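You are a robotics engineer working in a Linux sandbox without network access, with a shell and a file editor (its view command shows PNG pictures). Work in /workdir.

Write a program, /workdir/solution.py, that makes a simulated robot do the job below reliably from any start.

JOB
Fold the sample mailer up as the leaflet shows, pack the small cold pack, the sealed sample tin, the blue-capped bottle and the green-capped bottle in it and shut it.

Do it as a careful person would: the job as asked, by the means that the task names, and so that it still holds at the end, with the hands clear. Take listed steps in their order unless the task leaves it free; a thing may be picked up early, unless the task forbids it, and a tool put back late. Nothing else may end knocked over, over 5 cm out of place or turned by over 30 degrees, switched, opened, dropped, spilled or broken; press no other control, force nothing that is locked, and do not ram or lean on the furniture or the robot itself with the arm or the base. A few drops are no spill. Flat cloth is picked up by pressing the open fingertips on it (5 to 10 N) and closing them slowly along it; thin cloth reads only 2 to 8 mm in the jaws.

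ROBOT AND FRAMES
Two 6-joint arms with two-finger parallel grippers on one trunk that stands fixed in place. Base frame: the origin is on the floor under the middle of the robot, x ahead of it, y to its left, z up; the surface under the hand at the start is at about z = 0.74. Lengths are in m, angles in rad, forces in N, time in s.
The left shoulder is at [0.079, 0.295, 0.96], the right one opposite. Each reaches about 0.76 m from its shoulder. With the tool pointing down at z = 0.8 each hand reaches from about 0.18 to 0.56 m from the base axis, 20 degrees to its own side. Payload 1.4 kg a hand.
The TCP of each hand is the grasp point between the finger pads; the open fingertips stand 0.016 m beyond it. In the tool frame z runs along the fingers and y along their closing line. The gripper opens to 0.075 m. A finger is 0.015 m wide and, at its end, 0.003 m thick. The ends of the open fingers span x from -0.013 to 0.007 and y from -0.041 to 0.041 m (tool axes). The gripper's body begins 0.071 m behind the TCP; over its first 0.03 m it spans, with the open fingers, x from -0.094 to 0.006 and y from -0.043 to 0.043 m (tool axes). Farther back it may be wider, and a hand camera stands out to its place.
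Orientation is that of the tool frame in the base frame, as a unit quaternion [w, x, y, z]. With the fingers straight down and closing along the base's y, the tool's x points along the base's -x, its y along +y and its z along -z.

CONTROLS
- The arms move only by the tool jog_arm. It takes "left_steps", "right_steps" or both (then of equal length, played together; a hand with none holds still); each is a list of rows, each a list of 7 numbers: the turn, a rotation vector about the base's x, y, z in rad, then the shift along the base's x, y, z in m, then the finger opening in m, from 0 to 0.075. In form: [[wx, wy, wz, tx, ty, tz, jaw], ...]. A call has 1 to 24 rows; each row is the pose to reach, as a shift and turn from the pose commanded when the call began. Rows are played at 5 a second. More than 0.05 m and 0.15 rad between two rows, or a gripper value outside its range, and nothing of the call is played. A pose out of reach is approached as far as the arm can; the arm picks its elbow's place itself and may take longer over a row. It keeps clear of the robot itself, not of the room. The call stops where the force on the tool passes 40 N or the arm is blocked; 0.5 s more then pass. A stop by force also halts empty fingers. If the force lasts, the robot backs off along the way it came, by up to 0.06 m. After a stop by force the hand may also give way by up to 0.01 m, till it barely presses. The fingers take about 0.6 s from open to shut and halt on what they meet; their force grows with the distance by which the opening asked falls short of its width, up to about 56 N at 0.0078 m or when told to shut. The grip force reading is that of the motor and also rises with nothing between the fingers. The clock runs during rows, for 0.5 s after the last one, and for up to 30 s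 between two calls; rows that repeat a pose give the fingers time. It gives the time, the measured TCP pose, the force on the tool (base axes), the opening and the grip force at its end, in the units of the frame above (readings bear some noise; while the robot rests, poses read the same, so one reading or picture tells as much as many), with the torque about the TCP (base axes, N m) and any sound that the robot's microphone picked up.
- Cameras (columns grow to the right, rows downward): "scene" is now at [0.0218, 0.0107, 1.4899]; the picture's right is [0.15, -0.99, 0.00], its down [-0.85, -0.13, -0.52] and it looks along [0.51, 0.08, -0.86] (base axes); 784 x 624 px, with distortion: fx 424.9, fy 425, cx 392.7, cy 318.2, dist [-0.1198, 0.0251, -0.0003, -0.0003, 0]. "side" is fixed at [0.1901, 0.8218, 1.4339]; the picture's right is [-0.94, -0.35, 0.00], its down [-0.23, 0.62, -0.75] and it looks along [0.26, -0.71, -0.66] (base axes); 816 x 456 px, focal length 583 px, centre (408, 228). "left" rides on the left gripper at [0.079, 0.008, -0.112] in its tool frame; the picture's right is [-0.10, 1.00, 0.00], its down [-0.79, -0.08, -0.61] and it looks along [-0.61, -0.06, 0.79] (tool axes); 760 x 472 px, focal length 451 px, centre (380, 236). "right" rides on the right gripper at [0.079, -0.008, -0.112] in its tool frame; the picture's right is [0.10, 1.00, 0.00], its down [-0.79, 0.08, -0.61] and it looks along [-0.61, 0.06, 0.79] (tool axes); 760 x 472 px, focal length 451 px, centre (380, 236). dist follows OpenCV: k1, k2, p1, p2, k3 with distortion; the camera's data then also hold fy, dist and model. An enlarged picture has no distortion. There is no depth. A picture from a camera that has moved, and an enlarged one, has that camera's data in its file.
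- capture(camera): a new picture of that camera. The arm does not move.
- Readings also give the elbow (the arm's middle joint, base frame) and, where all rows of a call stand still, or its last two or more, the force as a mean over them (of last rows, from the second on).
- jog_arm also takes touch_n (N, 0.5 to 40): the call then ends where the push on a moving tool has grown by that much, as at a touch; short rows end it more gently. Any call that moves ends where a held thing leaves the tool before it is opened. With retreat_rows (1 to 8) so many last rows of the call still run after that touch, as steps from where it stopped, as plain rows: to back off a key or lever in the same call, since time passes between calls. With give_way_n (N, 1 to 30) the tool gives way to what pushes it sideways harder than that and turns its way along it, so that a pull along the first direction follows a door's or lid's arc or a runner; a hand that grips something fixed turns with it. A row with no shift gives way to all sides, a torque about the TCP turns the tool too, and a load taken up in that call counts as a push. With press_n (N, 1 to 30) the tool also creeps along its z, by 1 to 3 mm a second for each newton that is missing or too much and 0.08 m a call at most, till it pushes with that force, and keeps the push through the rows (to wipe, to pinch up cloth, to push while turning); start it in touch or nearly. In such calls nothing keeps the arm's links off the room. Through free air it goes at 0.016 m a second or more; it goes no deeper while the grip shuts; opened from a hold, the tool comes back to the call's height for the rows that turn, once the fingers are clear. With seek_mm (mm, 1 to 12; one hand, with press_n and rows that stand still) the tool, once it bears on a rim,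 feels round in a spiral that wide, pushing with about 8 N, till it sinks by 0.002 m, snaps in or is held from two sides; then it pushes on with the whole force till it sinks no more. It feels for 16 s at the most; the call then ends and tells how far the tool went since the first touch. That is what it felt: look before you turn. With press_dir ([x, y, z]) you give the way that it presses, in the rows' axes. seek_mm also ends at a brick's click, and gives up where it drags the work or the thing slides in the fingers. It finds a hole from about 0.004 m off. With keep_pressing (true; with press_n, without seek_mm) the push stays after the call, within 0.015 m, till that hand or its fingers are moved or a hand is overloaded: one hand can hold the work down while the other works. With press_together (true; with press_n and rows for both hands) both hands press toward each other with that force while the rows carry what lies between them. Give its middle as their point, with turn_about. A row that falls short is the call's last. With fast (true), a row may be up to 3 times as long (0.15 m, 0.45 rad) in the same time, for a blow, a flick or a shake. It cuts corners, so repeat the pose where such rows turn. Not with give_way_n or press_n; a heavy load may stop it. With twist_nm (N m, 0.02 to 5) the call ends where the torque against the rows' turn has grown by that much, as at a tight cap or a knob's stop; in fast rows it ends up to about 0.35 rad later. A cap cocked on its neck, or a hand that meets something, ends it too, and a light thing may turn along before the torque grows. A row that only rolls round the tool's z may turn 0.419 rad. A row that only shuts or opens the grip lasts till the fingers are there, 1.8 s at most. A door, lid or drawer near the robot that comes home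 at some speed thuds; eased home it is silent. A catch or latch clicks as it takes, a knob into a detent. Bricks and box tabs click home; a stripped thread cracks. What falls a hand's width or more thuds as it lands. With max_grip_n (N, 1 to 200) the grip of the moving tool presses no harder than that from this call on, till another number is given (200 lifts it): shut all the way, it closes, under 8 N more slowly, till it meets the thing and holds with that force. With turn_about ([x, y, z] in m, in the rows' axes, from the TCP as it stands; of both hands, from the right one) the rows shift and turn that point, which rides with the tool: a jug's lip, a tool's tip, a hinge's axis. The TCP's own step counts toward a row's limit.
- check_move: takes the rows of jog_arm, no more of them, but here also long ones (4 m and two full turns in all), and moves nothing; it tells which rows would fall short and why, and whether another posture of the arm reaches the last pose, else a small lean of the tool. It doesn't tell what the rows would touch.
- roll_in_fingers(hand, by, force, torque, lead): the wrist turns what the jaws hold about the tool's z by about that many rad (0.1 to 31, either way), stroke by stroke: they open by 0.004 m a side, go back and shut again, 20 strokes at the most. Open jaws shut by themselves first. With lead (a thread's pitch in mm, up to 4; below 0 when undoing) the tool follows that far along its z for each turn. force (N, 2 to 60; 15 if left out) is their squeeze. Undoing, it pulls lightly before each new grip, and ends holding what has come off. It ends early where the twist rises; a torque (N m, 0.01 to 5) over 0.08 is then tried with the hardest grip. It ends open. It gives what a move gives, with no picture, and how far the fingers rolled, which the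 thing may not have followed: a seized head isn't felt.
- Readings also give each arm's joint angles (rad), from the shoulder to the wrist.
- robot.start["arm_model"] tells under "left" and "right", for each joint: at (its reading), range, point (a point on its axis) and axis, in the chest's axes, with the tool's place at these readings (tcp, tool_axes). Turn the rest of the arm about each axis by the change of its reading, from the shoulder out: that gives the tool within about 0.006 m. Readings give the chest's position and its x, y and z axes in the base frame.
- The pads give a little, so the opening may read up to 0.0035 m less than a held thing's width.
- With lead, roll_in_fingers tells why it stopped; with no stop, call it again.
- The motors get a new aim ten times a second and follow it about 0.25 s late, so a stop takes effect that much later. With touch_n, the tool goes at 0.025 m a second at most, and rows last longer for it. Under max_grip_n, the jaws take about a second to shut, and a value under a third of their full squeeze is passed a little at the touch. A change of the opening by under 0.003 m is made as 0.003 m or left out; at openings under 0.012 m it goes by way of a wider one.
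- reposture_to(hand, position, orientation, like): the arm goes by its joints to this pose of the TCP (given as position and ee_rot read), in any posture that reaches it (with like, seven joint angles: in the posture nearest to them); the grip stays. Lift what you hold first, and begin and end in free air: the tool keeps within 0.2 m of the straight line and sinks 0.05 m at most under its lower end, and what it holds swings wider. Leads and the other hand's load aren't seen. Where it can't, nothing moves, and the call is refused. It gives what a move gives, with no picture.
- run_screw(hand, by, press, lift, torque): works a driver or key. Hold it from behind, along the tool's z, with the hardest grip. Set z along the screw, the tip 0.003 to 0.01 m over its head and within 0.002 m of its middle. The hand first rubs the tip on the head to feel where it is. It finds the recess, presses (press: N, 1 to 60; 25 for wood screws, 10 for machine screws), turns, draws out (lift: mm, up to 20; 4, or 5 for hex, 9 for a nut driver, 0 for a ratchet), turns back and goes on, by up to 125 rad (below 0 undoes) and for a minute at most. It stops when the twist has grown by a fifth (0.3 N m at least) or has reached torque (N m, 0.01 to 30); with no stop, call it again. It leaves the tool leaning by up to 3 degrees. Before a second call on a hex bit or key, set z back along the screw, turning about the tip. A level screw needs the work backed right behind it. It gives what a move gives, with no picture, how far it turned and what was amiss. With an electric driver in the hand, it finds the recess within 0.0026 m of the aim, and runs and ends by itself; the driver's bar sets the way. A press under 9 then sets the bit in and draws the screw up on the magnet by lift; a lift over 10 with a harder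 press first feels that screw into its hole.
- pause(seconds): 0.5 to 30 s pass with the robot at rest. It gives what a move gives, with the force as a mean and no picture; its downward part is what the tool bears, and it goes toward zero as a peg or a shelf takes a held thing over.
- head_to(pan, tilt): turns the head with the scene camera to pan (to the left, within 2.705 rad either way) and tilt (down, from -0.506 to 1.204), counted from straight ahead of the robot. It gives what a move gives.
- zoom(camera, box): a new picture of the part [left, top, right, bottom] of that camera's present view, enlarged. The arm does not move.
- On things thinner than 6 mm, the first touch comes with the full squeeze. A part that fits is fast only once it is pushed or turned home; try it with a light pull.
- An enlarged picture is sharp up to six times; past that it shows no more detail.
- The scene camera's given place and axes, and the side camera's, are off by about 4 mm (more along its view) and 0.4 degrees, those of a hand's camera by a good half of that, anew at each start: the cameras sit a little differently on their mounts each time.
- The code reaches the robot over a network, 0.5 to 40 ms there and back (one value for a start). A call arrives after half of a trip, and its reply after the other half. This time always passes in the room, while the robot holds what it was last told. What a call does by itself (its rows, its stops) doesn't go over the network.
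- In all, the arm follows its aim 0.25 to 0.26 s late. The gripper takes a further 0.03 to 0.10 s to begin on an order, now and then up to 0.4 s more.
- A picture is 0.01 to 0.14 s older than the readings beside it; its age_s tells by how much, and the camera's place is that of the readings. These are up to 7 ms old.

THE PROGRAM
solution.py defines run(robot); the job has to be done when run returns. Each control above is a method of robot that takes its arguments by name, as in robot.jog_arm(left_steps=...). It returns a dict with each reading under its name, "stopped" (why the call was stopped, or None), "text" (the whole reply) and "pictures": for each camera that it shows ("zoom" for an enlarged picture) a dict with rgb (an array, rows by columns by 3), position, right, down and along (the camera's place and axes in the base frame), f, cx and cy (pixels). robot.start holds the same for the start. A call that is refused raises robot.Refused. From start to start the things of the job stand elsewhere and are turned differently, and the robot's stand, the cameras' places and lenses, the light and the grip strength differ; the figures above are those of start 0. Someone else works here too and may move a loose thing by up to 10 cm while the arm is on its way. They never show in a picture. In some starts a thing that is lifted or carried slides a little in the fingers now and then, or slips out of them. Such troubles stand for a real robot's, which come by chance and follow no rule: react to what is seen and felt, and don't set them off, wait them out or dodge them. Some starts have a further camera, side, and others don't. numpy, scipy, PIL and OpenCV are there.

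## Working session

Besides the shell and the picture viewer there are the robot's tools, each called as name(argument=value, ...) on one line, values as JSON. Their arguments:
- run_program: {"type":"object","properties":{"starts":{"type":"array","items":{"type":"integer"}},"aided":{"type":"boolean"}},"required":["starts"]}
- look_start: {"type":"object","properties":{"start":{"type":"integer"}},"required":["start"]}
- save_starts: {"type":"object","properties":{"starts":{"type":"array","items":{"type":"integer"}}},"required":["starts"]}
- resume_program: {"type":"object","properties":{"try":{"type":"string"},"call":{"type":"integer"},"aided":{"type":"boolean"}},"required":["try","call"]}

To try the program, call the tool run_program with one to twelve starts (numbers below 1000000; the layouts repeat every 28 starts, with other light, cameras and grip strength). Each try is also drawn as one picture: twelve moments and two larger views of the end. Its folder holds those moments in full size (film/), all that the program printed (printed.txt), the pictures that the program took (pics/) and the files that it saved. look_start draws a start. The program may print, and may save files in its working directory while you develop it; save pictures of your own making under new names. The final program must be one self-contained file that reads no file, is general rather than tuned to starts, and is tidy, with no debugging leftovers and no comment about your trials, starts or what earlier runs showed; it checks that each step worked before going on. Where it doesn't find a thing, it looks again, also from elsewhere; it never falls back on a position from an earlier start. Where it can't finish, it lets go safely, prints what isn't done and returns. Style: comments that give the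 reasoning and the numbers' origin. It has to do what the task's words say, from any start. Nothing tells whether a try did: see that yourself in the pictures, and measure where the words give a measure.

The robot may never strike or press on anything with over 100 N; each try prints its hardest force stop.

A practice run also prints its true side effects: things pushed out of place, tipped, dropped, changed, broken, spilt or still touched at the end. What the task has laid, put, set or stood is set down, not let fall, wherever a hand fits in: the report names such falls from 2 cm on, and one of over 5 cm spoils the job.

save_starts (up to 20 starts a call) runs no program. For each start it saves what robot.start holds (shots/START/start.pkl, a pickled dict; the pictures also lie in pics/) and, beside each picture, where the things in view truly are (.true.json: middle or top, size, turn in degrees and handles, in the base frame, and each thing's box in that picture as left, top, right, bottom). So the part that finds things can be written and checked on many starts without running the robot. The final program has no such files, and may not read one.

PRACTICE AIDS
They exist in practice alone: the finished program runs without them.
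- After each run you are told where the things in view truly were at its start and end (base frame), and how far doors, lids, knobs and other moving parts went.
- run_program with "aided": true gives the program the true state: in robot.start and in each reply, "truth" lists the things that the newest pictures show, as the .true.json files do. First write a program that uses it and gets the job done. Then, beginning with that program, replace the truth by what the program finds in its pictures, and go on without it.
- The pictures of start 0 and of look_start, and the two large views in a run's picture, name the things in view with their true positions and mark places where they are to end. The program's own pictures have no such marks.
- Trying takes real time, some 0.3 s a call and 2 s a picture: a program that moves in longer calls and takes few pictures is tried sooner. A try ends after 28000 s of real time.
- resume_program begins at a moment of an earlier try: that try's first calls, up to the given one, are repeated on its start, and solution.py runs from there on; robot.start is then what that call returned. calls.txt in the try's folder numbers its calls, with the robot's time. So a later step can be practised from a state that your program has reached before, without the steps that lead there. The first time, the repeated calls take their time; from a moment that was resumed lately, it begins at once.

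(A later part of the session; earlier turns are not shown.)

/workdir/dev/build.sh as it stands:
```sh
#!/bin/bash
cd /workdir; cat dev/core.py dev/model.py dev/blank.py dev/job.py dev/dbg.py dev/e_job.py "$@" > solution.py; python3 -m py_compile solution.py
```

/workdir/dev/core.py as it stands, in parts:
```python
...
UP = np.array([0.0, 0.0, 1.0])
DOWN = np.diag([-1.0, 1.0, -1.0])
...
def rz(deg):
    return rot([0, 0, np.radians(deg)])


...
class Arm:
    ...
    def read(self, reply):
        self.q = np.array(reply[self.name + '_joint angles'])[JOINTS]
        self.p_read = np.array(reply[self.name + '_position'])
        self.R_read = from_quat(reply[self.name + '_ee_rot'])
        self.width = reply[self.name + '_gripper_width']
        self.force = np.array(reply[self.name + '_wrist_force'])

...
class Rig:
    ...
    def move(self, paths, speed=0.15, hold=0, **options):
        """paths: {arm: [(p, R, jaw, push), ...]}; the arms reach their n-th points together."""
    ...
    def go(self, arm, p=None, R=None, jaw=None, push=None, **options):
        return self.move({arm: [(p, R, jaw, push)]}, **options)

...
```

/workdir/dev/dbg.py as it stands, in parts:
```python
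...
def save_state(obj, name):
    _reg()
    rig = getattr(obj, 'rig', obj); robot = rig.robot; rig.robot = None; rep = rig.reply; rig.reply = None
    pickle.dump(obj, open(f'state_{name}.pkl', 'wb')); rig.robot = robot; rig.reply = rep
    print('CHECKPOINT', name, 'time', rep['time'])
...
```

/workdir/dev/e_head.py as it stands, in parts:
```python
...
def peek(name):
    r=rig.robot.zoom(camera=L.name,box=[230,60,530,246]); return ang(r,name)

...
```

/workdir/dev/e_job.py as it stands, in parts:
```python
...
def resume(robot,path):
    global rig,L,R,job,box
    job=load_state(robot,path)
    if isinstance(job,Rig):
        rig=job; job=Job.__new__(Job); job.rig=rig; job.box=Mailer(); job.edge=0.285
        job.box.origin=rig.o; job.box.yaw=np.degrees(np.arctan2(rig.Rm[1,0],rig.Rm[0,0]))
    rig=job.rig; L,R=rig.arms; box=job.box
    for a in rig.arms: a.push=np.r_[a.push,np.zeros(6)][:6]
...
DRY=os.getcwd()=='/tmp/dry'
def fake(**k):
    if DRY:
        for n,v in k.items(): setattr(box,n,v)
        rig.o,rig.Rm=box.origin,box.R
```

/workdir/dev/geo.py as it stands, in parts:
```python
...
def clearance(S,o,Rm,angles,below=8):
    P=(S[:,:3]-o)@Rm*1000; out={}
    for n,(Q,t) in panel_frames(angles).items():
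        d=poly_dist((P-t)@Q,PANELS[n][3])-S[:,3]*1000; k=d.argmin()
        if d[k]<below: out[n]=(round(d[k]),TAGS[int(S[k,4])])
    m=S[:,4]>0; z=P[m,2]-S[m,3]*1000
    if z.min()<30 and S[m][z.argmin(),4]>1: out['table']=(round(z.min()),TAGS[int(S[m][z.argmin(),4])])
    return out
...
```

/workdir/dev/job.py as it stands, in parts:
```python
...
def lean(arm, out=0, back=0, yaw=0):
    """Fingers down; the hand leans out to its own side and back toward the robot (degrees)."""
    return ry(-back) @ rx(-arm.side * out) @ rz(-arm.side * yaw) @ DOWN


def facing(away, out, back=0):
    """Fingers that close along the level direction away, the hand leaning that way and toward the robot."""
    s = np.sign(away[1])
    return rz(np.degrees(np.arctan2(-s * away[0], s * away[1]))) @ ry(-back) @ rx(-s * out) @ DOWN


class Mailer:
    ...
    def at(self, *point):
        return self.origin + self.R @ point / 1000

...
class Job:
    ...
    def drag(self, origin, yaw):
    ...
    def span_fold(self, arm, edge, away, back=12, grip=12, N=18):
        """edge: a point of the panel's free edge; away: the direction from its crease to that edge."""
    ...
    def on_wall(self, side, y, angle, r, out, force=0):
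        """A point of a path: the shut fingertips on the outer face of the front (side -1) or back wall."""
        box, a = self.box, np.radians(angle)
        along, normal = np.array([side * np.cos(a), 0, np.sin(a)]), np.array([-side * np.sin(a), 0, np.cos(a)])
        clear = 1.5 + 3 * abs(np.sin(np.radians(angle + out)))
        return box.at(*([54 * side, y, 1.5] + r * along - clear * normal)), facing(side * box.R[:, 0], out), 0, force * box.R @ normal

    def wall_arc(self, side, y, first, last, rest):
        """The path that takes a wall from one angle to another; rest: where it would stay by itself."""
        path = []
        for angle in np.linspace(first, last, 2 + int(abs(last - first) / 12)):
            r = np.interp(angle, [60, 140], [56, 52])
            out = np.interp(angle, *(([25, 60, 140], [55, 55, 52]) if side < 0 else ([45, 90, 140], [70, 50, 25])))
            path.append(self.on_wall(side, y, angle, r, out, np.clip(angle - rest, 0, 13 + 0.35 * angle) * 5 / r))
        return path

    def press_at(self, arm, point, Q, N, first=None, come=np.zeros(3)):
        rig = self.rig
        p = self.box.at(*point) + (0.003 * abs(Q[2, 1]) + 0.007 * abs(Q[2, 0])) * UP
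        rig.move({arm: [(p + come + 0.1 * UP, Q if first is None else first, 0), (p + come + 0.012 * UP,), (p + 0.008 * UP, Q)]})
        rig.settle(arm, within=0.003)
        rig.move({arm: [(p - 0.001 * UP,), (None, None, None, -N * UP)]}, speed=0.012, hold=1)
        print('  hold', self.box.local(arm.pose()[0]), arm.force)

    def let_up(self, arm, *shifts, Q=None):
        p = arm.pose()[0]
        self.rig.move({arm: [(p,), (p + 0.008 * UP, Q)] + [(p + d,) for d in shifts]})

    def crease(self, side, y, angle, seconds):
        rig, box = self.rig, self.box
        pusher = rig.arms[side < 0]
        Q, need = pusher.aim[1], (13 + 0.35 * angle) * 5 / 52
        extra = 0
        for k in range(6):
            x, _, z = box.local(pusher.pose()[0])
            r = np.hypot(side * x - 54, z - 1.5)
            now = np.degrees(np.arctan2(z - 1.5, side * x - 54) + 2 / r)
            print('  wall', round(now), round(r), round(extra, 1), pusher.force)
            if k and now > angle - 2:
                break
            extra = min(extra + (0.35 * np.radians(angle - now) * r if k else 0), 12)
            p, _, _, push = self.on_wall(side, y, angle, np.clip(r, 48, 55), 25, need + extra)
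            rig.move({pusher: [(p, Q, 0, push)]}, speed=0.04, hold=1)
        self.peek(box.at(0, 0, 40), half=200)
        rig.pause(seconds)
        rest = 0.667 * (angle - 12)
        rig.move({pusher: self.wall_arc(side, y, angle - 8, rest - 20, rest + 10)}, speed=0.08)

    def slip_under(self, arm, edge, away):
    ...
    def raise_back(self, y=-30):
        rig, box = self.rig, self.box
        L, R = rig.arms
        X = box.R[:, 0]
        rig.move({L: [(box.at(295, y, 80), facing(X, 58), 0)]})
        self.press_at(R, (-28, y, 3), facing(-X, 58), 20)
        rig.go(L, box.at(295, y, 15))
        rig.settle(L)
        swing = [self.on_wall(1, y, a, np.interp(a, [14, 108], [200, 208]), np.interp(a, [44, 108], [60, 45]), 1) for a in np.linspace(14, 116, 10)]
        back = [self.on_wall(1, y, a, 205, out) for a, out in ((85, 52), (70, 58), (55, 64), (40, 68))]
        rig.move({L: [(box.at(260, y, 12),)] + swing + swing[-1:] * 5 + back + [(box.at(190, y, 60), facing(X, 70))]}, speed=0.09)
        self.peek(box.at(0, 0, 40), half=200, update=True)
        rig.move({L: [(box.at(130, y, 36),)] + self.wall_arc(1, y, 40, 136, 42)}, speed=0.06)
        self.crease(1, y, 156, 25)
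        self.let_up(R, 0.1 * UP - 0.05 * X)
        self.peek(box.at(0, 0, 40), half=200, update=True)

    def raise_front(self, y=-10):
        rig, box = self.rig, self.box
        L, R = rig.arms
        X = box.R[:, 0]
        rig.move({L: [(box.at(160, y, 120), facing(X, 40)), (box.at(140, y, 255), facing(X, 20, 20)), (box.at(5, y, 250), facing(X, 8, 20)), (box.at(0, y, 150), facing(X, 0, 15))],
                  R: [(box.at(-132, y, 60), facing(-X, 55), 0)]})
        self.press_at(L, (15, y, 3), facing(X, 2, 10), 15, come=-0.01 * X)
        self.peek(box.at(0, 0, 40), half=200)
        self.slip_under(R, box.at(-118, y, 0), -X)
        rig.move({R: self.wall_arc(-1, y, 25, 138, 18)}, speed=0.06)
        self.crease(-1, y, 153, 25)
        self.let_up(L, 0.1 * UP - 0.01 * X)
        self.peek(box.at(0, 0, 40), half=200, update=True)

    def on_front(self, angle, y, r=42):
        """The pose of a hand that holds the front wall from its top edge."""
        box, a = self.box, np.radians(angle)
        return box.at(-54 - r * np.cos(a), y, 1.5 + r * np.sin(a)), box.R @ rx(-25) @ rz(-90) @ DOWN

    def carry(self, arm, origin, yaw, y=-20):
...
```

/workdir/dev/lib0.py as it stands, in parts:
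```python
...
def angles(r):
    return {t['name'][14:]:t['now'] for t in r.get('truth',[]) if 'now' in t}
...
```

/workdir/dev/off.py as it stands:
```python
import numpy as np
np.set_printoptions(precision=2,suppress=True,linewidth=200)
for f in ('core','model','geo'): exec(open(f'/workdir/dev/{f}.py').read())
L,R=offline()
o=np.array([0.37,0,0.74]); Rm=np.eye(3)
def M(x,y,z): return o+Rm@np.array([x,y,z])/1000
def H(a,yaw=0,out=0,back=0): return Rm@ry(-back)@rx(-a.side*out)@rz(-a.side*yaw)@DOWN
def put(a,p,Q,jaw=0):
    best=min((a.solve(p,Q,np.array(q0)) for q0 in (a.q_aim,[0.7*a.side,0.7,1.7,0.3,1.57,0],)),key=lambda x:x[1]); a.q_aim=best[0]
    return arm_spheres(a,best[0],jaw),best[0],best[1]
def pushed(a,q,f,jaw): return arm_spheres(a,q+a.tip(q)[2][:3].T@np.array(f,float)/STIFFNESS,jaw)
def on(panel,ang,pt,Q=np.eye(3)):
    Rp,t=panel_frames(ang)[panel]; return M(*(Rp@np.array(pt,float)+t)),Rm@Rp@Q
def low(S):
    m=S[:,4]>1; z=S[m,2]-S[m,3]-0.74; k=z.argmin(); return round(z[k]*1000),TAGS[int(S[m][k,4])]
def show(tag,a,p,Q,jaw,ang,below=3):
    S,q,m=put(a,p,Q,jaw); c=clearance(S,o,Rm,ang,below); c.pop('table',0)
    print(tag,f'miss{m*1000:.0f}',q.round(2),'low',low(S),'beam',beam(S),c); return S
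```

```bash
cd /workdir; for r in 037 038 039 040 041 042 043 044; do echo "== $r"; cut -c1-170 runs/${r}_start0/printed.txt | head -24; done
```

```text
== 037
  hold [ -8.7806 -31.7339   0.592 ] [-1.3  0.  24. ]
   truth  [0.373, -0.048, 0.741] y91.0 t0 FW=81 LFE=-31 LOW=-1 RFE=-31 TF=26
[295.3 -31.8  16.2]
   truth  [0.373, -0.048, 0.741] y91.0 t0 BW=39 FW=81 LFE=-31 lid=12 RFE=-31 RLW=1 TF=33
[  4.2 -30.1 208.2] [  6.6349 -30.     204.0582]
   truth  [0.373, -0.048, 0.741] y91.0 t0 BW=88 FW=81 LFE=-31 lid=11 RFE=-31 RLW=1 TF=35
   truth  [0.373, -0.048, 0.741] y91.0 t0 BW=39 FW=81 lid=1 RFE=-31 RLW=1 TF=27
CHECKPOINT bw1 time 255.0
[ 31.5 -30.8  57.1] [ 38.35   -30.      53.2695]
   truth  [0.373, -0.048, 0.741] y91.0 t0 BW=111 FW=81 lid=-1 RFE=-31 TF=27
   truth  [0.36, -0.105, 0.741] y84.0 t0 BW=63 FW=82 RFE=-31 RLW=1 TF=27
[ 29.3 -19.5   6.3] [ 15.3463 -30.      33.2868]
   truth  [0.355, -0.132, 0.741] y83.0 t0 BW=60 FW=82 RFE=-31 RLW=1 TF=27
[ 14.8 -30.3  34. ] [ 2.1 -0.7 -1.1]
   truth  [0.355, -0.146, 0.743] y78.0 t2 BW=60 FW=82 RFE=-31 RLW=1 TF=27
   truth  [0.355, -0.146, 0.743] y78.0 t1 BW=60 FW=82 RFE=-31 RLW=1 TF=27
   truth  [0.354, -0.149, 0.742] y78.0 t0 BW=53 FW=82 RFE=-31 RLW=1 TF=27
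CHECKPOINT bw time 291.4
== 038
   truth  [0.374, -0.051, 0.741] y90.0 t0 BW=51 FW=79 RFE=-31 TF=27
  hold [-60.4162 -29.5748   0.9794] [-2.1 -1.1 12.2]
   truth  [0.373, -0.052, 0.741] y89.0 t0 BW=50 FW=79 LFE=-31 RFE=-31 TF=27
[ 29.6 -26.8  24.2] [ 15.3463 -30.      33.2868] [-58.9 -31.6   1. ]
   truth  [0.373, -0.053, 0.741] y89.0 t0 BW=136 FW=79 LBE=-1 LFE=-31 RBE=-1 RFE=-30 TF=27
[ 27.5 -27.2  25. ] [-1.   7.7  1.1]
   truth  [0.373, -0.053, 0.742] y89.0 t0 BW=136 FW=79 LBE=-2 LFE=-31 RBE=-2 RFE=-30 TF=27
   truth  [0.373, -0.053, 0.742] y89.0 t1 BW=137 FW=79 LBE=-3 LFE=-31 RBE=-3 RFE=-30 TF=27
   truth  [0.374, -0.052, 0.741] y89.0 t0 BW=79 FW=80 LFE=-31 RBE=-1 RFE=-29 TF=27
   truth  [0.374, -0.052, 0.741] y89.0 t0 BW=79 FW=80 LBE=-1 LFE=-31 RBE=-1 RFE=-29 TF=27
CHECKPOINT bw time 295.2
== 039
  pinch 0.0027
   truth  [0.375, -0.051, 0.743] y89.0 t1 BW=78 FW=98 LFE=-31 RBE=-1 RFE=-29 TF=27
   truth  [0.373, -0.052, 0.741] y89.0 t0 BW=76 FW=82 LFE=-31 RBE=-1 RFE=-29 TF=27
   truth  [0.373, -0.052, 0.741] y89.0 t0 BW=76 FW=82 LFE=-31 RBE=-1 RFE=-29 TF=27
  pinch 0.0027
   truth  [0.376, -0.055, 0.743] y89.0 t1 BW=76 FW=60 LFE=-31 RBE=-1 RFE=-21 TF=27
   truth  [0.375, -0.052, 0.742] y89.0 t0 BW=75 FW=74 LFE=-31 RBE=-1 RFE=-23 TF=27
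   truth  [0.375, -0.052, 0.742] y89.0 t0 BW=75 FW=74 LFE=-31 RBE=-1 RFE=-23 TF=27
  pinch 0.0027
   truth  [0.377, -0.051, 0.743] y89.0 t1 BW=74 FW=98 LFE=-31 RBE=-1 RFE=-23 TF=27
   truth  [0.376, -0.052, 0.741] y89.0 t0 BW=74 FW=82 LFE=-31 RBE=-1 RFE=-23 TF=27
   truth  [0.376, -0.052, 0.741] y89.0 t0 BW=74 FW=82 LFE=-31 RBE=-1 RFE=-23 TF=27
  pinch 0.0027
   truth  [0.378, -0.058, 0.758] y89.0 t17 BW=74 FW=57 LFE=-31 RBE=-1 RFE=-9 TF=27
   truth  [0.379, -0.055, 0.742] y89.0 t0 BW=73 FW=68 LFE=-31 RFE=-17 TF=27
   truth  [0.379, -0.055, 0.742] y89.0 t0 BW=73 FW=68 LFE=-31 RBE=-1 RFE=-17 TF=27
  pinch 0.0027
   truth  [0.381, -0.053, 0.743] y89.0 t2 BW=72 FW=106 LFE=-31 RBE=-1 RFE=-20 TF=27
   truth  [0.379, -0.055, 0.741] y89.0 t0 BW=72 FW=82 LFE=-31 RBE=-1 RFE=-20 TF=27
   truth  [0.379, -0.055, 0.741] y89.0 t0 BW=72 FW=82 LFE=-31 RBE=-1 RFE=-20 TF=27
== 040
  hold [ 36.86   -30.3263   0.1905] [-2.1  1.9 22.2]
  reply: stopped in row 11 (right hand): the force on the tool passed its limit at 40 N (the readings are from after the stop); the commanded pose is now the measured one
  stopped: [(array([-0.08,  0.9 ,  1.75,  0.6 ,  0.58, -0.16]), array([ 1.1, -0.5, -0.9]))]
FAILED the arm was stopped
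== 041
  hold [ 35.797 -29.296  -0.22 ] [-1.2  1.6 21.4]
   truth  [0.373, -0.047, 0.742] y91.0 t0 FW=52 RLW=1 TF=26
  hold [ -2.6721 -30.2491   0.024 ] [ 0.   0.3 21.7]
   truth  [0.373, -0.047, 0.741] y91.0 t0 BW=40 FW=52 lid=1 RLW=1 TF=27
   truth  [0.373, -0.047, 0.741] y91.0 t0 BW=44 FW=52 RLW=1 TF=27
  hold [-59.2459 -30.5789   3.3848] [-0.9 -2.3 14.1]
  wall 144 52 0 [-2.2  1.9  1.1]
  wall 177 46 0 [-1.7  1.6  1.7]
   truth  [0.386, -0.125, 0.758] y70.0 t18 BW=48 FW=38 LOW=-13 RBE=1
   truth  [0.387, -0.124, 0.753] y70.0 t12 BW=44 FW=32 TF=27
  hold [ 65.4455 -52.7262  -4.6356] [ 1.1 -1.   8.2]
  miss left 0.039 [ 0.27  1.71  0.09  1.47  0.55 -0.11]
  wall 147 52 0 [-2.5 -0.2  1.6]
  wall 173 42 0 [-0.7 -0.4  0.5]
   truth  [0.366, -0.18, 0.743] y64.0 t1 BW=42 FW=39 RBE=1 RLW=1 ROW=1 TF=27
   truth  [0.366, -0.18, 0.743] y64.0 t1 BW=42 FW=39 RLW=1 ROW=1 TF=27
CHECKPOINT walls time 330.8
  miss left 0.027 [-0.17  0.29  1.75  1.18  1.59 -0.2 ]
  reply: stopped in row 18 (left hand): the arm was blocked; the commanded pose is now the measured one
  stopped: [(array([-0.17,  0.29,  1.75,  1.13,  1.59, -0.19]), array([-2.8, -0.4, -1.2])), (array([-0.53,  0.41,  2.08,  0.85,  0.67, -0.28]), array([0. , 0.6, 0. ]))]
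FAILED the arm was stopped
== 042
  hold [ 36.5143 -26.6764  -0.2457] [-0.4  2.4 23.4]
  wall 135 49 0 [-2.5 -6.3  5.5]
  wall 144 46 0 [-4.  -6.9 12.1]
  wall 147 45 3.4 [-1.7 -5.3 14.2]
  wall 149 45 5.9 [-0.9 -4.5 15.9]
  wall 155 45 7.9 [-0.1 -2.9 14.1]
  wall 160 45 8.6 [-0.2 -3.7 13.1]
   truth  [0.373, -0.05, 0.741] y90.0 t0 FW=159 LFE=-71 RFE=-71 RLW=1
   truth  [0.373, -0.05, 0.741] y90.0 t0 FW=160 LFE=-76 RFE=-76 RLW=1
   truth  [0.373, -0.05, 0.741] y90.0 t0 FW=96 LFE=-43 RFE=-43 RLW=1 TF=26
  hold [ -6.3691 -29.6977   0.1749] [-1.9  1.1 22.4]
   truth  [0.373, -0.051, 0.741] y91.0 t0 BW=40 FW=86 LFE=-43 lid=1 RFE=-43 RLW=1 TF=27
   truth  [0.373, -0.052, 0.741] y91.0 t0 BW=44 FW=84 RFE=-43 RLW=1 TF=27
  hold [-60.5223 -30.1577   0.935 ] [-2.7 -0.6 12.5]
  wall 149 52 0 [-1.7  1.7  1.4]
  wall 178 46 0 [-3.   2.7  1.2]
   truth  [0.368, -0.163, 0.741] y84.0 t0 BW=56 FW=95 lid=2 RBE=1 RFE=-34 RLW=1 TF=27
   truth  [0.367, -0.164, 0.741] y84.0 t0 BW=56 FW=95 lid=2 RBE=1 RFE=-34 RLW=1 TF=27
   truth  [0.367, -0.164, 0.741] y84.0 t0 BW=42 FW=95 LFE=-43 lid=1 RFE=-34 RLW=1 TF=27
CHECKPOINT walls time 316.4
== 043
  hold [ 36.5143 -26.6764  -0.2457] [-0.4  2.4 23.4]
  wall 135 50 0 [-3.4 -6.1  5. ]
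  wall 141 49 0 [-2.5 -5.9  8.9]
  wall 143 48 2.4 [-1.5 -5.  11. ]
  wall 146 48 4.3 [ 0.6 -4.4 12.1]
  wall 147 48 5.6 [-1.9 -5.6 12.8]
  wall 148 48 6.6 [-1.1 -6.8 14.1]
   truth  [0.373, -0.05, 0.741] y90.0 t0 FW=149 LFE=-34 RFE=-34 RLW=1
   truth  [0.373, -0.05, 0.742] y90.0 t0 FW=94 LFE=-37 RFE=-37 RLW=1 TF=26
  hold [ -6.9854 -30.0757   1.017 ] [-2.5  0.9 22.3]
   truth  [0.373, -0.05, 0.741] y91.0 t0 BW=40 FW=84 LFE=-37 lid=1 RFE=-37 RLW=1 TF=27
  wall 106 56 0 [1.1 5.1 1. ]
  wall 113 56 0 [-2.   4.4  1.8]
   truth  [0.373, -0.05, 0.741] y91.0 t0 BW=109 FW=84 RFE=-37 RLW=1 TF=27
   truth  [0.373, -0.052, 0.741] y91.0 t0 BW=59 FW=83 RFE=-37 RLW=1 TF=27
  hold [-60.29   -29.6551   1.4298] [-2.8 -1.7 12.4]
  wall 147 49 0 [-4.   5.3  1.9]
  wall 161 41 0 [-2.5  3.1  2.2]
   truth  [0.371, -0.07, 0.78] y90.0 t40 BW=64 FW=92 LFE=-37 LOW=-3 RBE=3 RFE=-30
   truth  [0.371, -0.066, 0.741] y86.0 t0 BW=58 FW=92 RBE=1 RFE=-30 RLW=1 TF=27
CHECKPOINT walls time 343.2
== 044
  hold [-29.6232 -30.3861   0.021 ] [-1.1 -2.2 22.2]
   truth  [0.373, -0.042, 0.741] y91.0 t0 BW=46 FW=15 lid=1 RLW=1 TF=27
  wall 138 57 0 [-3.6  5.6  4.1]
  wall 142 58 0 [-3.   5.1  5.9]
   truth  [0.373, -0.042, 0.741] y91.0 t0 BW=139 FW=15 LBE=-8 RBE=-8 RLW=1 TF=27
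   truth  [0.373, -0.042, 0.741] y91.0 t0 BW=82 FW=14 LBE=-1 RBE=-1 RLW=1 TF=27
CHECKPOINT back time 267.9
  span 0.0667  top 0.0591
  hold [18.244  -6.3921  2.1605] [-1.2  0.8 17.4]
  wall 138 50 0 [-2.  -5.9  7.4]
  wall 139 50 0 [-1.5 -5.2  8.4]
  wall 141 50 0.8 [-1.9 -5.5  8.2]
  wall 141 49 1.3 [-2.5 -6.6  8.2]
   truth  [0.373, -0.042, 0.741] y91.0 t0 BW=67 FW=140 LBE=-1 LFE=-11 LOW=-1 RBE=-1 RFE=-11 RLW=1
   truth  [0.373, -0.041, 0.741] y91.0 t0 BW=67 FW=84 LBE=-1 LFE=-1 RBE=-1 RFE=-1 RLW=1 TF=27
CHECKPOINT walls time 338.0
```

```bash
cd /workdir; ls runs/047_start0 | head -20; for r in 033 034 046 047 048; do echo "== $r"; f=$(ls runs/${r}_start0/*.py 2>/dev/null | head -1); [ -n "$f" ] && awk '/^def run/{p=1} p' $f | tail -32; done; cat runs/047_start0/printed.txt | cut -c1-150 | head -40
```

```text
calls.txt
film
film.png
pics
printed.txt
solution.py
state_rolled.pkl
state_swung.pkl
== 033
def run(robot):
    resume(robot,'/workdir/runs/007_start0/state_cal.pkl')
    o=np.array([0.38,-0.05,0.74])
    for k in range(5):
        job.drag(o,90); print('  planned',job.planned); fake(origin=job.planned[0],yaw=job.planned[1])
        job.peek(cam='scene',half=200,update=True)
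        if abs(box.yaw-90)<6 and np.linalg.norm(box.origin-o)<0.02: break
        if np.linalg.norm(box.origin-job.planned[0])>0.08: return
    rig.move({a:[([0.36,a.side*0.27,0.86],DOWN)] for a in rig.arms})
    save_state(job,'turned')
    job.span_fold(R,-119.3,-40,50); job.peek(box.at(-100,0,0),update=True); rig.go(R,[0.36,-0.27,0.86],DOWN)
    save_state(job,'span')
== 034
def run(robot):
    resume(robot,'/workdir/runs/033_start0/state_span.pkl')
    job.span_fold(R,-119.3,-40,40); job.peek(box.at(-100,0,0),update=True); rig.go(R,[0.36,-0.3,0.86],DOWN)
    for k in range(2):
        job.span_fold(L,284,-20,40); job.peek(box.at(250,0,0),update=True)
    save_state(job,'spans')
    y=-30
    job.hold_base(L,32,y,40)
    rest=box.angles['front wall']
    Q=rz(box.yaw-90)@lean(R,55)
    rig.move({R:[(box.at(-132,y,60),Q,0),(box.at(-132,y,7),)]}); rig.settle(R); print(tip(R))
    path=[(box.at(-112,y,8),)]
    for th in range(25,151,10):
        r=np.interp(th,[25,90],[56,52])
        path.append(job.on_wall(R,-54,y,th,r,np.interp(th,[60,140],[55,25]),force=min(crease(th),5*max(th-rest,0))/r))
    rig.move({R:path},speed=0.06,hold=1); print(tip(R),tip(L)); job.peek(box.at(-50,0,0))
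    for th in (155,):
        rig.move({R:[job.on_wall(R,-54,y,th,52,25,force=crease(th)/52)]},speed=0.04,hold=1); print(tip(R)); rig.settle(R); print(tip(R),R.force,box.local(R.aim[0])); job.peek(box.at(-50,0,0))
        rig.move({R:[job.on_wall(R,-54,y,t,54,25,force=f) for t,f in ((140,4),(120,2),(100,0.5),(80,0),(65,0))]},speed=0.08); job.peek(box.at(-50,0,0))
    save_state(job,'fw')
== 046
def run(robot):
    resume(robot,'/workdir/runs/034_start0/state_spans.pkl')
    job.raise_back()
    job.raise_front()
    rig.move({R:[(box.at(-140,-10,80),),([0.33,-0.33,0.9],lean(R,0,20))]})
    job.carry(L,np.array([0.43,0,0.74]),0); fake()
    job.peek(box.at(0,0,40),half=200,update=True)
    rig.go(L,box.at(-20,200,120),lean(L,35,10,30))
    save_state(job,'square')
    for a,b in ((R,L),(L,R)):
        job.press_at(b,(0,35*b.side,3),lean(b,35,0,90),20,come=np.array([0,0.03*b.side,0]))
        job.fold_ear(a,1); job.fold_ear(a,-1)
        job.peek(box.at(0,0,40),half=200,update=True)
        if a is R: job.let_up(b,[0,0.05*b.side,0.12],[0,0.16*b.side,0.12]); rig.go(a,box.at(0,-120,130))
    job.straighten(L)
    save_state(job,'ears')
    if not DRY and min(box.angles['left front ear'],box.angles['left back ear'])<75: return
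    rig.go(L,box.at(0,230,90),lean(L,20,10))
    job.span_fold(L,(0,238),(0,1))
    job.swing_side(L)
    save_state(job,'swung')
    job.roll_side(L)
    save_state(job,'rolled')
== 047
def run(robot):
    resume(robot,'/workdir/runs/046_start0/state_square.pkl')
    for a,b in ((L,R),):
        job.press_at(b,(0,35*b.side,3),lean(b,35,0,90),20,come=np.array([0,0.03*b.side,0]))
        job.fold_ear(a,1); job.fold_ear(a,-1)
    rig.go(L,box.at(0,230,90),lean(L,20,10))
    job.span_fold(L,(-15,238),(0,1),back=15)
    job.peek(box.at(0,100,40),half=150,update=True)
    job.swing_side(L)
    rig.go(L,box.at(-60,240,90),None,0)
    job.straighten(L)
    rig.move({L:[job.beside(L,230,60,70),job.beside(L,190,25,78,0.075)]})
    save_state(job,'swung')
    job.roll_side(L)
    save_state(job,'rolled')
== 048
def run(robot):
    resume(robot,'/workdir/runs/034_start0/state_spans.pkl')
    job.raise_back()
    job.raise_front()
    save_state(job,'walls')
    if not DRY and box.angles['front wall']<75: return
    rig.move({R:[(box.at(-140,-10,80),),([0.33,-0.33,0.9],lean(R,0,20))]})
    job.carry(L,np.array([0.43,0,0.74]),0); fake()
    job.peek(box.at(0,0,40),half=200,update=True)
    if DRY: box.angles.update({n:-30 for n in box.angles if 'ear' in n})
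    rig.go(L,box.at(-20,200,120),lean(L,35,10,30))
    save_state(job,'square')
    for a,b in ((L,R),):
        job.press_at(b,(0,35*b.side,3),lean(b,35,0,90),20,come=np.array([0,0.03*b.side,0]))
        job.fold_ear(a,1); job.fold_ear(a,-1)
    rig.go(L,box.at(0,230,90),lean(L,20,10))
    job.peek(box.at(0,100,40),half=150,update=True)
    job.span_fold(L,(-8,238),(0,1),back=19)
    job.peek(box.at(0,100,40),half=150,update=True)
    job.swing_side(L)
    save_state(job,'swung')
    job.roll_side(L)
    save_state(job,'rolled')
  hold [ -4.4333 -37.2668   2.4844] [-2.  -0.6 21.4]
  ear [ 23.1964 109.5194  24.5087] [ 24.4804 113.9398  24.    ] [ 2.1  1.1 -1.5]
  ear [ 23.1964 109.5194  24.5087] [ 24.4804 113.9398  24.    ] [ 2.1  1.1 -1.5]
  ear [35.4217 71.3087 24.3715] [29.1908 79.3339 16.2286] [-1.5  2.2  0.6]
   truth  [0.429, 0.001, 0.741] y-1.0 t0 BW=76 FW=86 LBE=144 LFE=-10 RBE=-16 RFE=-10
  ear [-21.228  113.2588  23.4066] [-18.2018 113.4453  24.    ] [-2.5  2.8  0.7]
  ear [-21.228  113.2588  23.4066] [-18.2018 113.4453  24.    ] [-2.5  2.8  0.7]
  ear [-35.5663  75.2233  16.9658] [-25.1747  79.1573  16.2286] [-1.5  1.2  0.3]
   truth  [0.429, 0.001, 0.741] y-1.0 t0 BW=76 FW=84 LBE=87 LFE=142 RBE=-16 RFE=-10
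  span 0.0729  top 0.0362
  span 0.0672  top 0.0583
   truth  [0.429, 0.001, 0.741] y-1.0 t0 BW=72 FW=81 LBE=87 LFE=85 LIW=12 LWT=-1 RBE=-16 RFE=-10
   truth  [0.429, 0.001, 0.741] y-1.0 t0 BW=72 FW=81 LBE=87 LFE=85 RBE=-16 RFE=-10
   truth  [0.43, 0.001, 0.741] y-1.0 t0 BW=72 FW=81 LBE=87 LFE=85 LIW=15 LWT=-1 RBE=-15 RFE=-10
  nudge [57.3936 87.2265 26.934 ] [ 7.9  2.1 -2.5]
   truth  [0.425, 0.0, 0.741] y2.0 t0 BW=81 FW=86 LBE=87 LFE=85 LWT=-1 RBE=-15 RFE=-10
   truth  [0.425, 0.0, 0.741] y2.0 t0 BW=77 FW=86 LBE=87 LIW=15 LWT=-1 RBE=-15 RFE=-10
CHECKPOINT swung time 518.9
  roll [-12.4086  90.8663  76.4212] [-8.     95.4119 73.6646] 0.0745 [ 0.9  0.  -1.8]
   truth  [0.425, 0.0, 0.741] y2.0 t0 BW=77 FW=85 LBE=87 LFE=90 LWT=-1 RBE=-15 RFE=-10
  roll [-16.0777  81.0843  49.9853] [-8.     88.1595 51.1923] 0.0456 [-0.8 -0.2 -2.3]
   truth  [0.425, 0.0, 0.741] y2.0 t0 BW=77 FW=84 LBE=87 LFE=92 LWT=-1 RBE=-15 RFE=-10
  roll [-16.1522  81.7798  40.4109] [-8.     88.9199 44.3048] 0.0386 [-2.7  1.7  1.2]
   truth  [0.425, 0.0, 0.741] y2.0 t0 BW=77 FW=84 LBE=87 LFE=92 LWT=-1 RBE=-15 RFE=-10
  roll [-15.5043  84.349   34.1325] [-8.     90.7507 38.8652] 0.0327 [-2.5  1.9  1.2]
   truth  [0.425, 0.0, 0.741] y2.0 t0 BW=77 FW=83 LBE=87 LFE=90 LWT=-1 RBE=-15 RFE=-10
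  roll [-13.2742  90.5513  27.3421] [-8. 99. 32.] 0.0135 [-1.7  1.6  0. ]
   truth  [0.425, 0.0, 0.741] y2.0 t0 BW=77 FW=83 LBE=87 LFE=94 LIW=14 LWT=-1 RBE=-15 RFE=-10
  squeezed 0.0019
   truth  [0.425, 0.0, 0.741] y2.0 t0 BW=77 FW=83 LBE=87 LFE=92 LIW=14 LWT=-1 RBE=-15 RFE=-10
   truth  [0.425, 0.0, 0.741] y2.0 t0 BW=77 FW=83 LBE=87 LFE=85 RBE=-15 RFE=-10
CHECKPOINT rolled time 532.1
```

```bash
cd /workdir; python3 - <<'E'
s=open('dev/job.py').read()
s=s.replace("self.press_at(R, (-28, y, 3), facing(-X, 58), 20)","self.press_at(R, (-28, y, 3), facing(-X, 27), 22)")
a=s.index("    def raise_front"); b=s.index("    def on_front")
s=s[:a]+'''    def raise_front(self, y=-30):
        rig, box = self.rig, self.box
        L, R = rig.arms
        X = box.R[:, 0]
        rig.move({L: [(box.at(200, y, 90), facing(X, 55)), (box.at(190, y, 262), facing(X, 20, 20)), (box.at(-15, y, 258), facing(X, 5, 20)), (box.at(-15, y, 150), facing(X, 0, 15))],
                  R: [(box.at(-132, y, 60), facing(-X, 55), 0)]})
        self.press_at(L, (19, y, 3), facing(X, 0, 12), 15, come=-0.025 * X)
        self.peek(box.at(0, 0, 40), half=200)
        self.slip_under(R, box.at(-118, y, 0), -X)
        rig.move({R: self.wall_arc(-1, y, 25, 138, 18)}, speed=0.06)
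        self.crease(-1, y, 155, 25)
        self.let_up(L, 0.1 * UP - 0.025 * X)
        self.peek(box.at(0, 0, 40), half=200, update=True)

'''+s[b:]
open('dev/job.py','w').write(s)
E
cat > dev/x.py <<'E'
@guard
def run(robot):
    resume(robot,'/workdir/runs/007_start0/state_cal.pkl')
    for a in rig.arms:
        for k in range(2):
            job.span_fold(a,(-8,238*a.side),(0,a.side)); job.peek(box.at(0,150*a.side,0),half=200,update=True)
            if box.angles[a.name+' inner wall']>17: break
        rig.go(a,box.at(0,200*a.side,80))
    save_state(job,'inner')
    o=np.array([0.38,-0.01,0.74])
    for k in range(5):
        job.drag(o,90); fake(origin=job.planned[0],yaw=job.planned[1])
        job.peek(cam='scene',half=200,update=True)
        if abs(box.yaw-90)<6 and np.linalg.norm(box.origin-o)<0.02: break
        if np.linalg.norm(box.origin-job.planned[0])>0.08: return
    rig.move({a:[([0.36,a.side*0.27,0.86],DOWN)] for a in rig.arms})
    for k in range(2):
        job.span_fold(R,(-119.3,-40),(-1,0)); job.peek(box.at(-100,0,0),update=True)
        if box.angles['front wall']>16: break
    rig.go(R,[0.36,-0.27,0.86],DOWN)
    for k in range(2):
        job.span_fold(L,(284,-20),(1,0)); job.peek(box.at(250,0,0),update=True)
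        if box.angles['flap']>18: break
    save_state(job,'spans')
    job.raise_back()
    save_state(job,'back')
    if not DRY and box.angles['back wall']<85: return
    job.raise_front()
    save_state(job,'walls')
    if not DRY and box.angles['front wall']<75: return
    rig.move({R:[(box.at(-140,-10,80),),([0.33,-0.33,0.9],lean(R,0,20))]})
    job.carry(L,np.array([0.43,0,0.74]),0); fake()
    job.peek(box.at(0,0,40),half=200,update=True)
    if DRY: box.angles.update({n:-30 for n in box.angles if 'ear' in n})
    rig.go(L,box.at(-20,200,120),lean(L,35,10,30))
    save_state(job,'square')
E
dev/build.sh dev/x.py && ANG=80 python3 dev/dry.py | grep "miss [lr]\|Error\|dry\|DRY\|FAIL"
```

```text
  miss left 0.032 [0.73 0.89 0.82 1.3  1.76 0.69]
  DRY call 91: gap (8, 'wrist', 'body') beam 113 miss 0.000 [829, 635]
  DRY call 92: gap (12, 'wrist', 'body') beam 113 miss 0.000 [636, 594]
  DRY call 93: gap (24, 'wrist', 'body') beam 113 miss 0.000 [636, 594]
  DRY call 98: gap (9, 'wrist', 'body') beam 113 miss 0.000 [636, 598]
dry time 246 calls 111
```

```bash
cd /workdir; python3 - <<'E'
s=open('dev/job.py').read()
s=s.replace("([45, 90, 140], [70, 50, 25])","([45, 90, 140], [70, 52, 44])")
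s=s.replace("(box.at(190, y, 262), facing(X, 20, 20)), (box.at(-15, y, 258), facing(X, 5, 20)), (box.at(-15, y, 150), facing(X, 0, 15))","(box.at(190, y, 262), facing(X, 20, 40)), (box.at(-15, y, 258), facing(X, 0, 40)), (box.at(-15, y, 150), facing(X, 0, 22))")
s=s.replace("p, _, _, push = self.on_wall(side, y, angle, np.clip(r, 48, 55), 25, need + extra)","p, _, _, push = self.on_wall(side, y, angle, np.clip(r, 48, 55), 45, need + extra)")
open('dev/job.py','w').write(s)
E
dev/build.sh dev/x.py && ANG=80 python3 dev/dry.py | grep "miss [lr]\|Error\|dry\|DRY\|FAIL"
```

```text
  DRY call 97: gap (8, 'wrist', 'body') beam 113 miss 0.000 [829, 635]
  DRY call 98: gap (12, 'wrist', 'body') beam 113 miss 0.000 [636, 594]
  DRY call 99: gap (23, 'wrist', 'body') beam 113 miss 0.000 [636, 594]
  DRY call 104: gap (7, 'wrist', 'body') beam 113 miss 0.000 [636, 598]
dry time 253 calls 117
```

```bash
cd /workdir; sed -n '594p;598p;635,636p;829p' solution.py | cut -c1-200
```

```text
            rig.move({pusher: [(p, Q, 0, push)]}, speed=0.04, hold=1)
        rig.move({pusher: self.wall_arc(side, y, angle - 8, rest - 20, rest + 10)}, speed=0.08)
        rig.move({R: self.wall_arc(-1, y, 25, 138, 18)}, speed=0.06)
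        self.crease(-1, y, 155, 25)
    job.raise_front()
```

```bash
cd /workdir; cat > /tmp/o1.py <<'E'
exec(open('/workdir/dev/off.py').read())
exec(open('/workdir/dev/job.py').read())
o=np.array([0.38,-0.01,0.74]); Rm=rz(90)
job=Job.__new__(Job); job.box=Mailer(); job.box.origin=o; job.box.yaw=90
X=Rm[:,0]
ang={'back wall':95,'lid':-22,'flap':20,'front wall':150,'left back ear':-33,'right back ear':-33,'left front ear':-30,'right front ear':-30}
for outR in (52,60):
  SRs=[]
  for th in (110,125,138,150):
    p,Q,_,f=job.on_wall(-1,-30,th,52,outR,5)
    S,q,m=put(R,p,Q); SRs+= [S,pushed(R,q,f,0)]
  for x in (19,25):
    for out in (0,5):
      for back,y in ((12,-30),(12,-10),(25,-10),(25,-30)):
        S,q,m=put(L,M(x,y,3),facing(X,out,back)); Sp=pushed(L,q,[0,0,-15],0)
        print(outR,x,out,back,y,clearance(S,o,Rm,ang,6),[gap(Sp,s)[0] for s in SRs])
E
python3 /tmp/o1.py
```

```text
52 19 0 12 -30 {'base': (-1, 'tip'), 'front wall': (6, 'finger'), 'back wall': (5, 'finger'), 'lid': (-7, 'body'), 'right wing': (-2, 'body')} [30, 21, 18, 13, 12, 16, 12, 23]
52 19 0 12 -10 {'base': (-1, 'tip'), 'back wall': (5, 'finger'), 'lid': (-7, 'body'), 'right wing': (6, 'body')} [30, 21, 19, 16, 14, 18, 15, 24]
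52 19 0 25 -10 {'base': (-2, 'tip'), 'front wall': (4, 'finger'), 'back wall': (4, 'finger'), 'lid': (-9, 'body'), 'flap': (5, 'wrist')} [37, 28, 27, 26, 25, 27, 26, 32]
52 19 0 25 -30 {'base': (-2, 'tip'), 'front wall': (4, 'finger'), 'back wall': (4, 'finger'), 'lid': (-9, 'body'), 'flap': (5, 'wrist')} [36, 27, 25, 21, 21, 22, 20, 27]
52 19 5 12 -30 {'base': (-1, 'tip'), 'back wall': (-1, 'finger'), 'lid': (-13, 'body'), 'flap': (3, 'wrist'), 'right wing': (-10, 'body')} [41, 32, 29, 25, 22, 26, 21, 32]
52 19 5 12 -10 {'base': (-1, 'tip'), 'back wall': (-1, 'finger'), 'lid': (-13, 'body'), 'flap': (3, 'wrist'), 'right wing': (2, 'body')} [42, 32, 30, 26, 24, 29, 24, 35]
52 19 5 25 -10 {'base': (-2, 'tip'), 'back wall': (-2, 'finger'), 'lid': (-13, 'body'), 'flap': (-7, 'wrist'), 'left wing': (3, 'cam')} [48, 38, 38, 35, 33, 39, 34, 45]
52 19 5 25 -30 {'base': (-2, 'tip'), 'back wall': (-2, 'finger'), 'lid': (-13, 'body'), 'flap': (-8, 'wrist'), 'left wing': (3, 'cam')} [47, 37, 36, 32, 30, 34, 29, 40]
52 25 0 12 -30 {'base': (-1, 'tip'), 'back wall': (1, 'finger'), 'lid': (-13, 'body'), 'right wing': (-8, 'body')} [36, 26, 24, 19, 17, 21, 16, 27]
52 25 0 12 -10 {'base': (-1, 'tip'), 'back wall': (1, 'finger'), 'lid': (-13, 'body'), 'right wing': (3, 'body')} [36, 27, 25, 21, 20, 24, 20, 29]
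52 25 0 25 -10 {'base': (-2, 'tip'), 'back wall': (-2, 'finger'), 'lid': (-13, 'body'), 'flap': (1, 'wrist')} [43, 33, 33, 31, 29, 32, 30, 37]
52 25 0 25 -30 {'base': (-2, 'tip'), 'back wall': (-2, 'finger'), 'lid': (-13, 'body'), 'flap': (1, 'wrist')} [42, 32, 31, 27, 26, 28, 25, 33]
52 25 5 12 -30 {'base': (-1, 'tip'), 'back wall': (-5, 'finger'), 'lid': (-10, 'body'), 'flap': (0, 'wrist'), 'right wing': (-11, 'body')} [47, 37, 35, 30, 28, 31, 26, 37]
52 25 5 12 -10 {'base': (-1, 'tip'), 'back wall': (-5, 'finger'), 'lid': (-11, 'body'), 'flap': (0, 'wrist'), 'left wing': (5, 'cam'), 'right wing': (1, 'finger')} [47, 38, 36, 32, 30, 34, 29, 40]
52 25 5 25 -10 {'base': (-2, 'tip'), 'back wall': (-5, 'finger'), 'lid': (-13, 'body'), 'flap': (-9, 'wrist'), 'left wing': (-3, 'cam')} [54, 44, 43, 40, 39, 43, 38, 49]
52 25 5 25 -30 {'base': (-2, 'tip'), 'back wall': (-5, 'finger'), 'lid': (-13, 'body'), 'flap': (-9, 'wrist'), 'left wing': (-3, 'cam'), 'right wing': (5, 'finger')} [53, 43, 41, 37, 35, 39, 34, 44]
60 19 0 12 -30 {'base': (-1, 'tip'), 'front wall': (6, 'finger'), 'back wall': (5, 'finger'), 'lid': (-7, 'body'), 'right wing': (-2, 'body')} [30, 22, 18, 15, 12, 18, 12, 25]
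60 19 0 12 -10 {'base': (-1, 'tip'), 'back wall': (5, 'finger'), 'lid': (-7, 'body'), 'right wing': (6, 'body')} [30, 23, 19, 18, 15, 22, 16, 29]
60 19 0 25 -10 {'base': (-2, 'tip'), 'front wall': (4, 'finger'), 'back wall': (4, 'finger'), 'lid': (-9, 'body'), 'flap': (5, 'wrist')} [37, 30, 28, 28, 25, 32, 27, 39]
60 19 0 25 -30 {'base': (-2, 'tip'), 'front wall': (4, 'finger'), 'back wall': (4, 'finger'), 'lid': (-9, 'body'), 'flap': (5, 'wrist')} [36, 29, 25, 24, 21, 26, 21, 33]
60 19 5 12 -30 {'base': (-1, 'tip'), 'back wall': (-1, 'finger'), 'lid': (-13, 'body'), 'flap': (3, 'wrist'), 'right wing': (-10, 'body')} [41, 33, 29, 27, 23, 27, 21, 34]
60 19 5 12 -10 {'base': (-1, 'tip'), 'back wall': (-1, 'finger'), 'lid': (-13, 'body'), 'flap': (3, 'wrist'), 'right wing': (2, 'body')} [42, 34, 30, 28, 25, 31, 24, 37]
60 19 5 25 -10 {'base': (-2, 'tip'), 'back wall': (-2, 'finger'), 'lid': (-13, 'body'), 'flap': (-7, 'wrist'), 'left wing': (3, 'cam')} [48, 40, 38, 37, 34, 40, 34, 47]
60 19 5 25 -30 {'base': (-2, 'tip'), 'back wall': (-2, 'finger'), 'lid': (-13, 'body'), 'flap': (-8, 'wrist'), 'left wing': (3, 'cam')} [47, 39, 36, 34, 30, 35, 29, 41]
60 25 0 12 -30 {'base': (-1, 'tip'), 'back wall': (1, 'finger'), 'lid': (-13, 'body'), 'right wing': (-8, 'body')} [36, 28, 24, 21, 18, 23, 16, 30]
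60 25 0 12 -10 {'base': (-1, 'tip'), 'back wall': (1, 'finger'), 'lid': (-13, 'body'), 'right wing': (3, 'body')} [36, 28, 25, 23, 20, 26, 20, 33]
60 25 0 25 -10 {'base': (-2, 'tip'), 'back wall': (-2, 'finger'), 'lid': (-13, 'body'), 'flap': (1, 'wrist')} [43, 36, 33, 33, 30, 36, 31, 43]
60 25 0 25 -30 {'base': (-2, 'tip'), 'back wall': (-2, 'finger'), 'lid': (-13, 'body'), 'flap': (1, 'wrist')} [42, 34, 31, 29, 26, 31, 25, 38]
60 25 5 12 -30 {'base': (-1, 'tip'), 'back wall': (-5, 'finger'), 'lid': (-10, 'body'), 'flap': (0, 'wrist'), 'right wing': (-11, 'body')} [47, 39, 35, 32, 28, 32, 26, 38]
60 25 5 12 -10 {'base': (-1, 'tip'), 'back wall': (-5, 'finger'), 'lid': (-11, 'body'), 'flap': (0, 'wrist'), 'left wing': (5, 'cam'), 'right wing': (1, 'finger')} [47, 40, 36, 34, 30, 36, 29, 42]
60 25 5 25 -10 {'base': (-2, 'tip'), 'back wall': (-5, 'finger'), 'lid': (-13, 'body'), 'flap': (-9, 'wrist'), 'left wing': (-3, 'cam')} [54, 46, 44, 42, 39, 45, 39, 51]
60 25 5 25 -30 {'base': (-2, 'tip'), 'back wall': (-5, 'finger'), 'lid': (-13, 'body'), 'flap': (-9, 'wrist'), 'left wing': (-3, 'cam'), 'right wing': (5, 'finger')} [53, 45, 42, 39, 36, 40, 34, 45]
```

```bash
cd /workdir; python3 - <<'E'
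s=open('dev/job.py').read()
s=s.replace("self.press_at(L, (19, y, 3), facing(X, 0, 12), 15, come=-0.025 * X)","self.press_at(L, (17, -10, 3), facing(X, 0, 20), 15, come=-0.025 * X)")
open('dev/job.py','w').write(s)
E
dev/build.sh dev/x.py && ANG=80 python3 dev/dry.py | grep "miss [lr]\|Error\|dry\|DRY\|FAIL"
```

```text
  DRY call 97: gap (12, 'wrist', 'body') beam 71 miss 0.000 [829, 635]
  DRY call 98: gap (17, 'wrist', 'body') beam 71 miss 0.000 [636, 594]
  DRY call 104: gap (12, 'wrist', 'body') beam 71 miss 0.000 [636, 598]
dry time 253 calls 117
```

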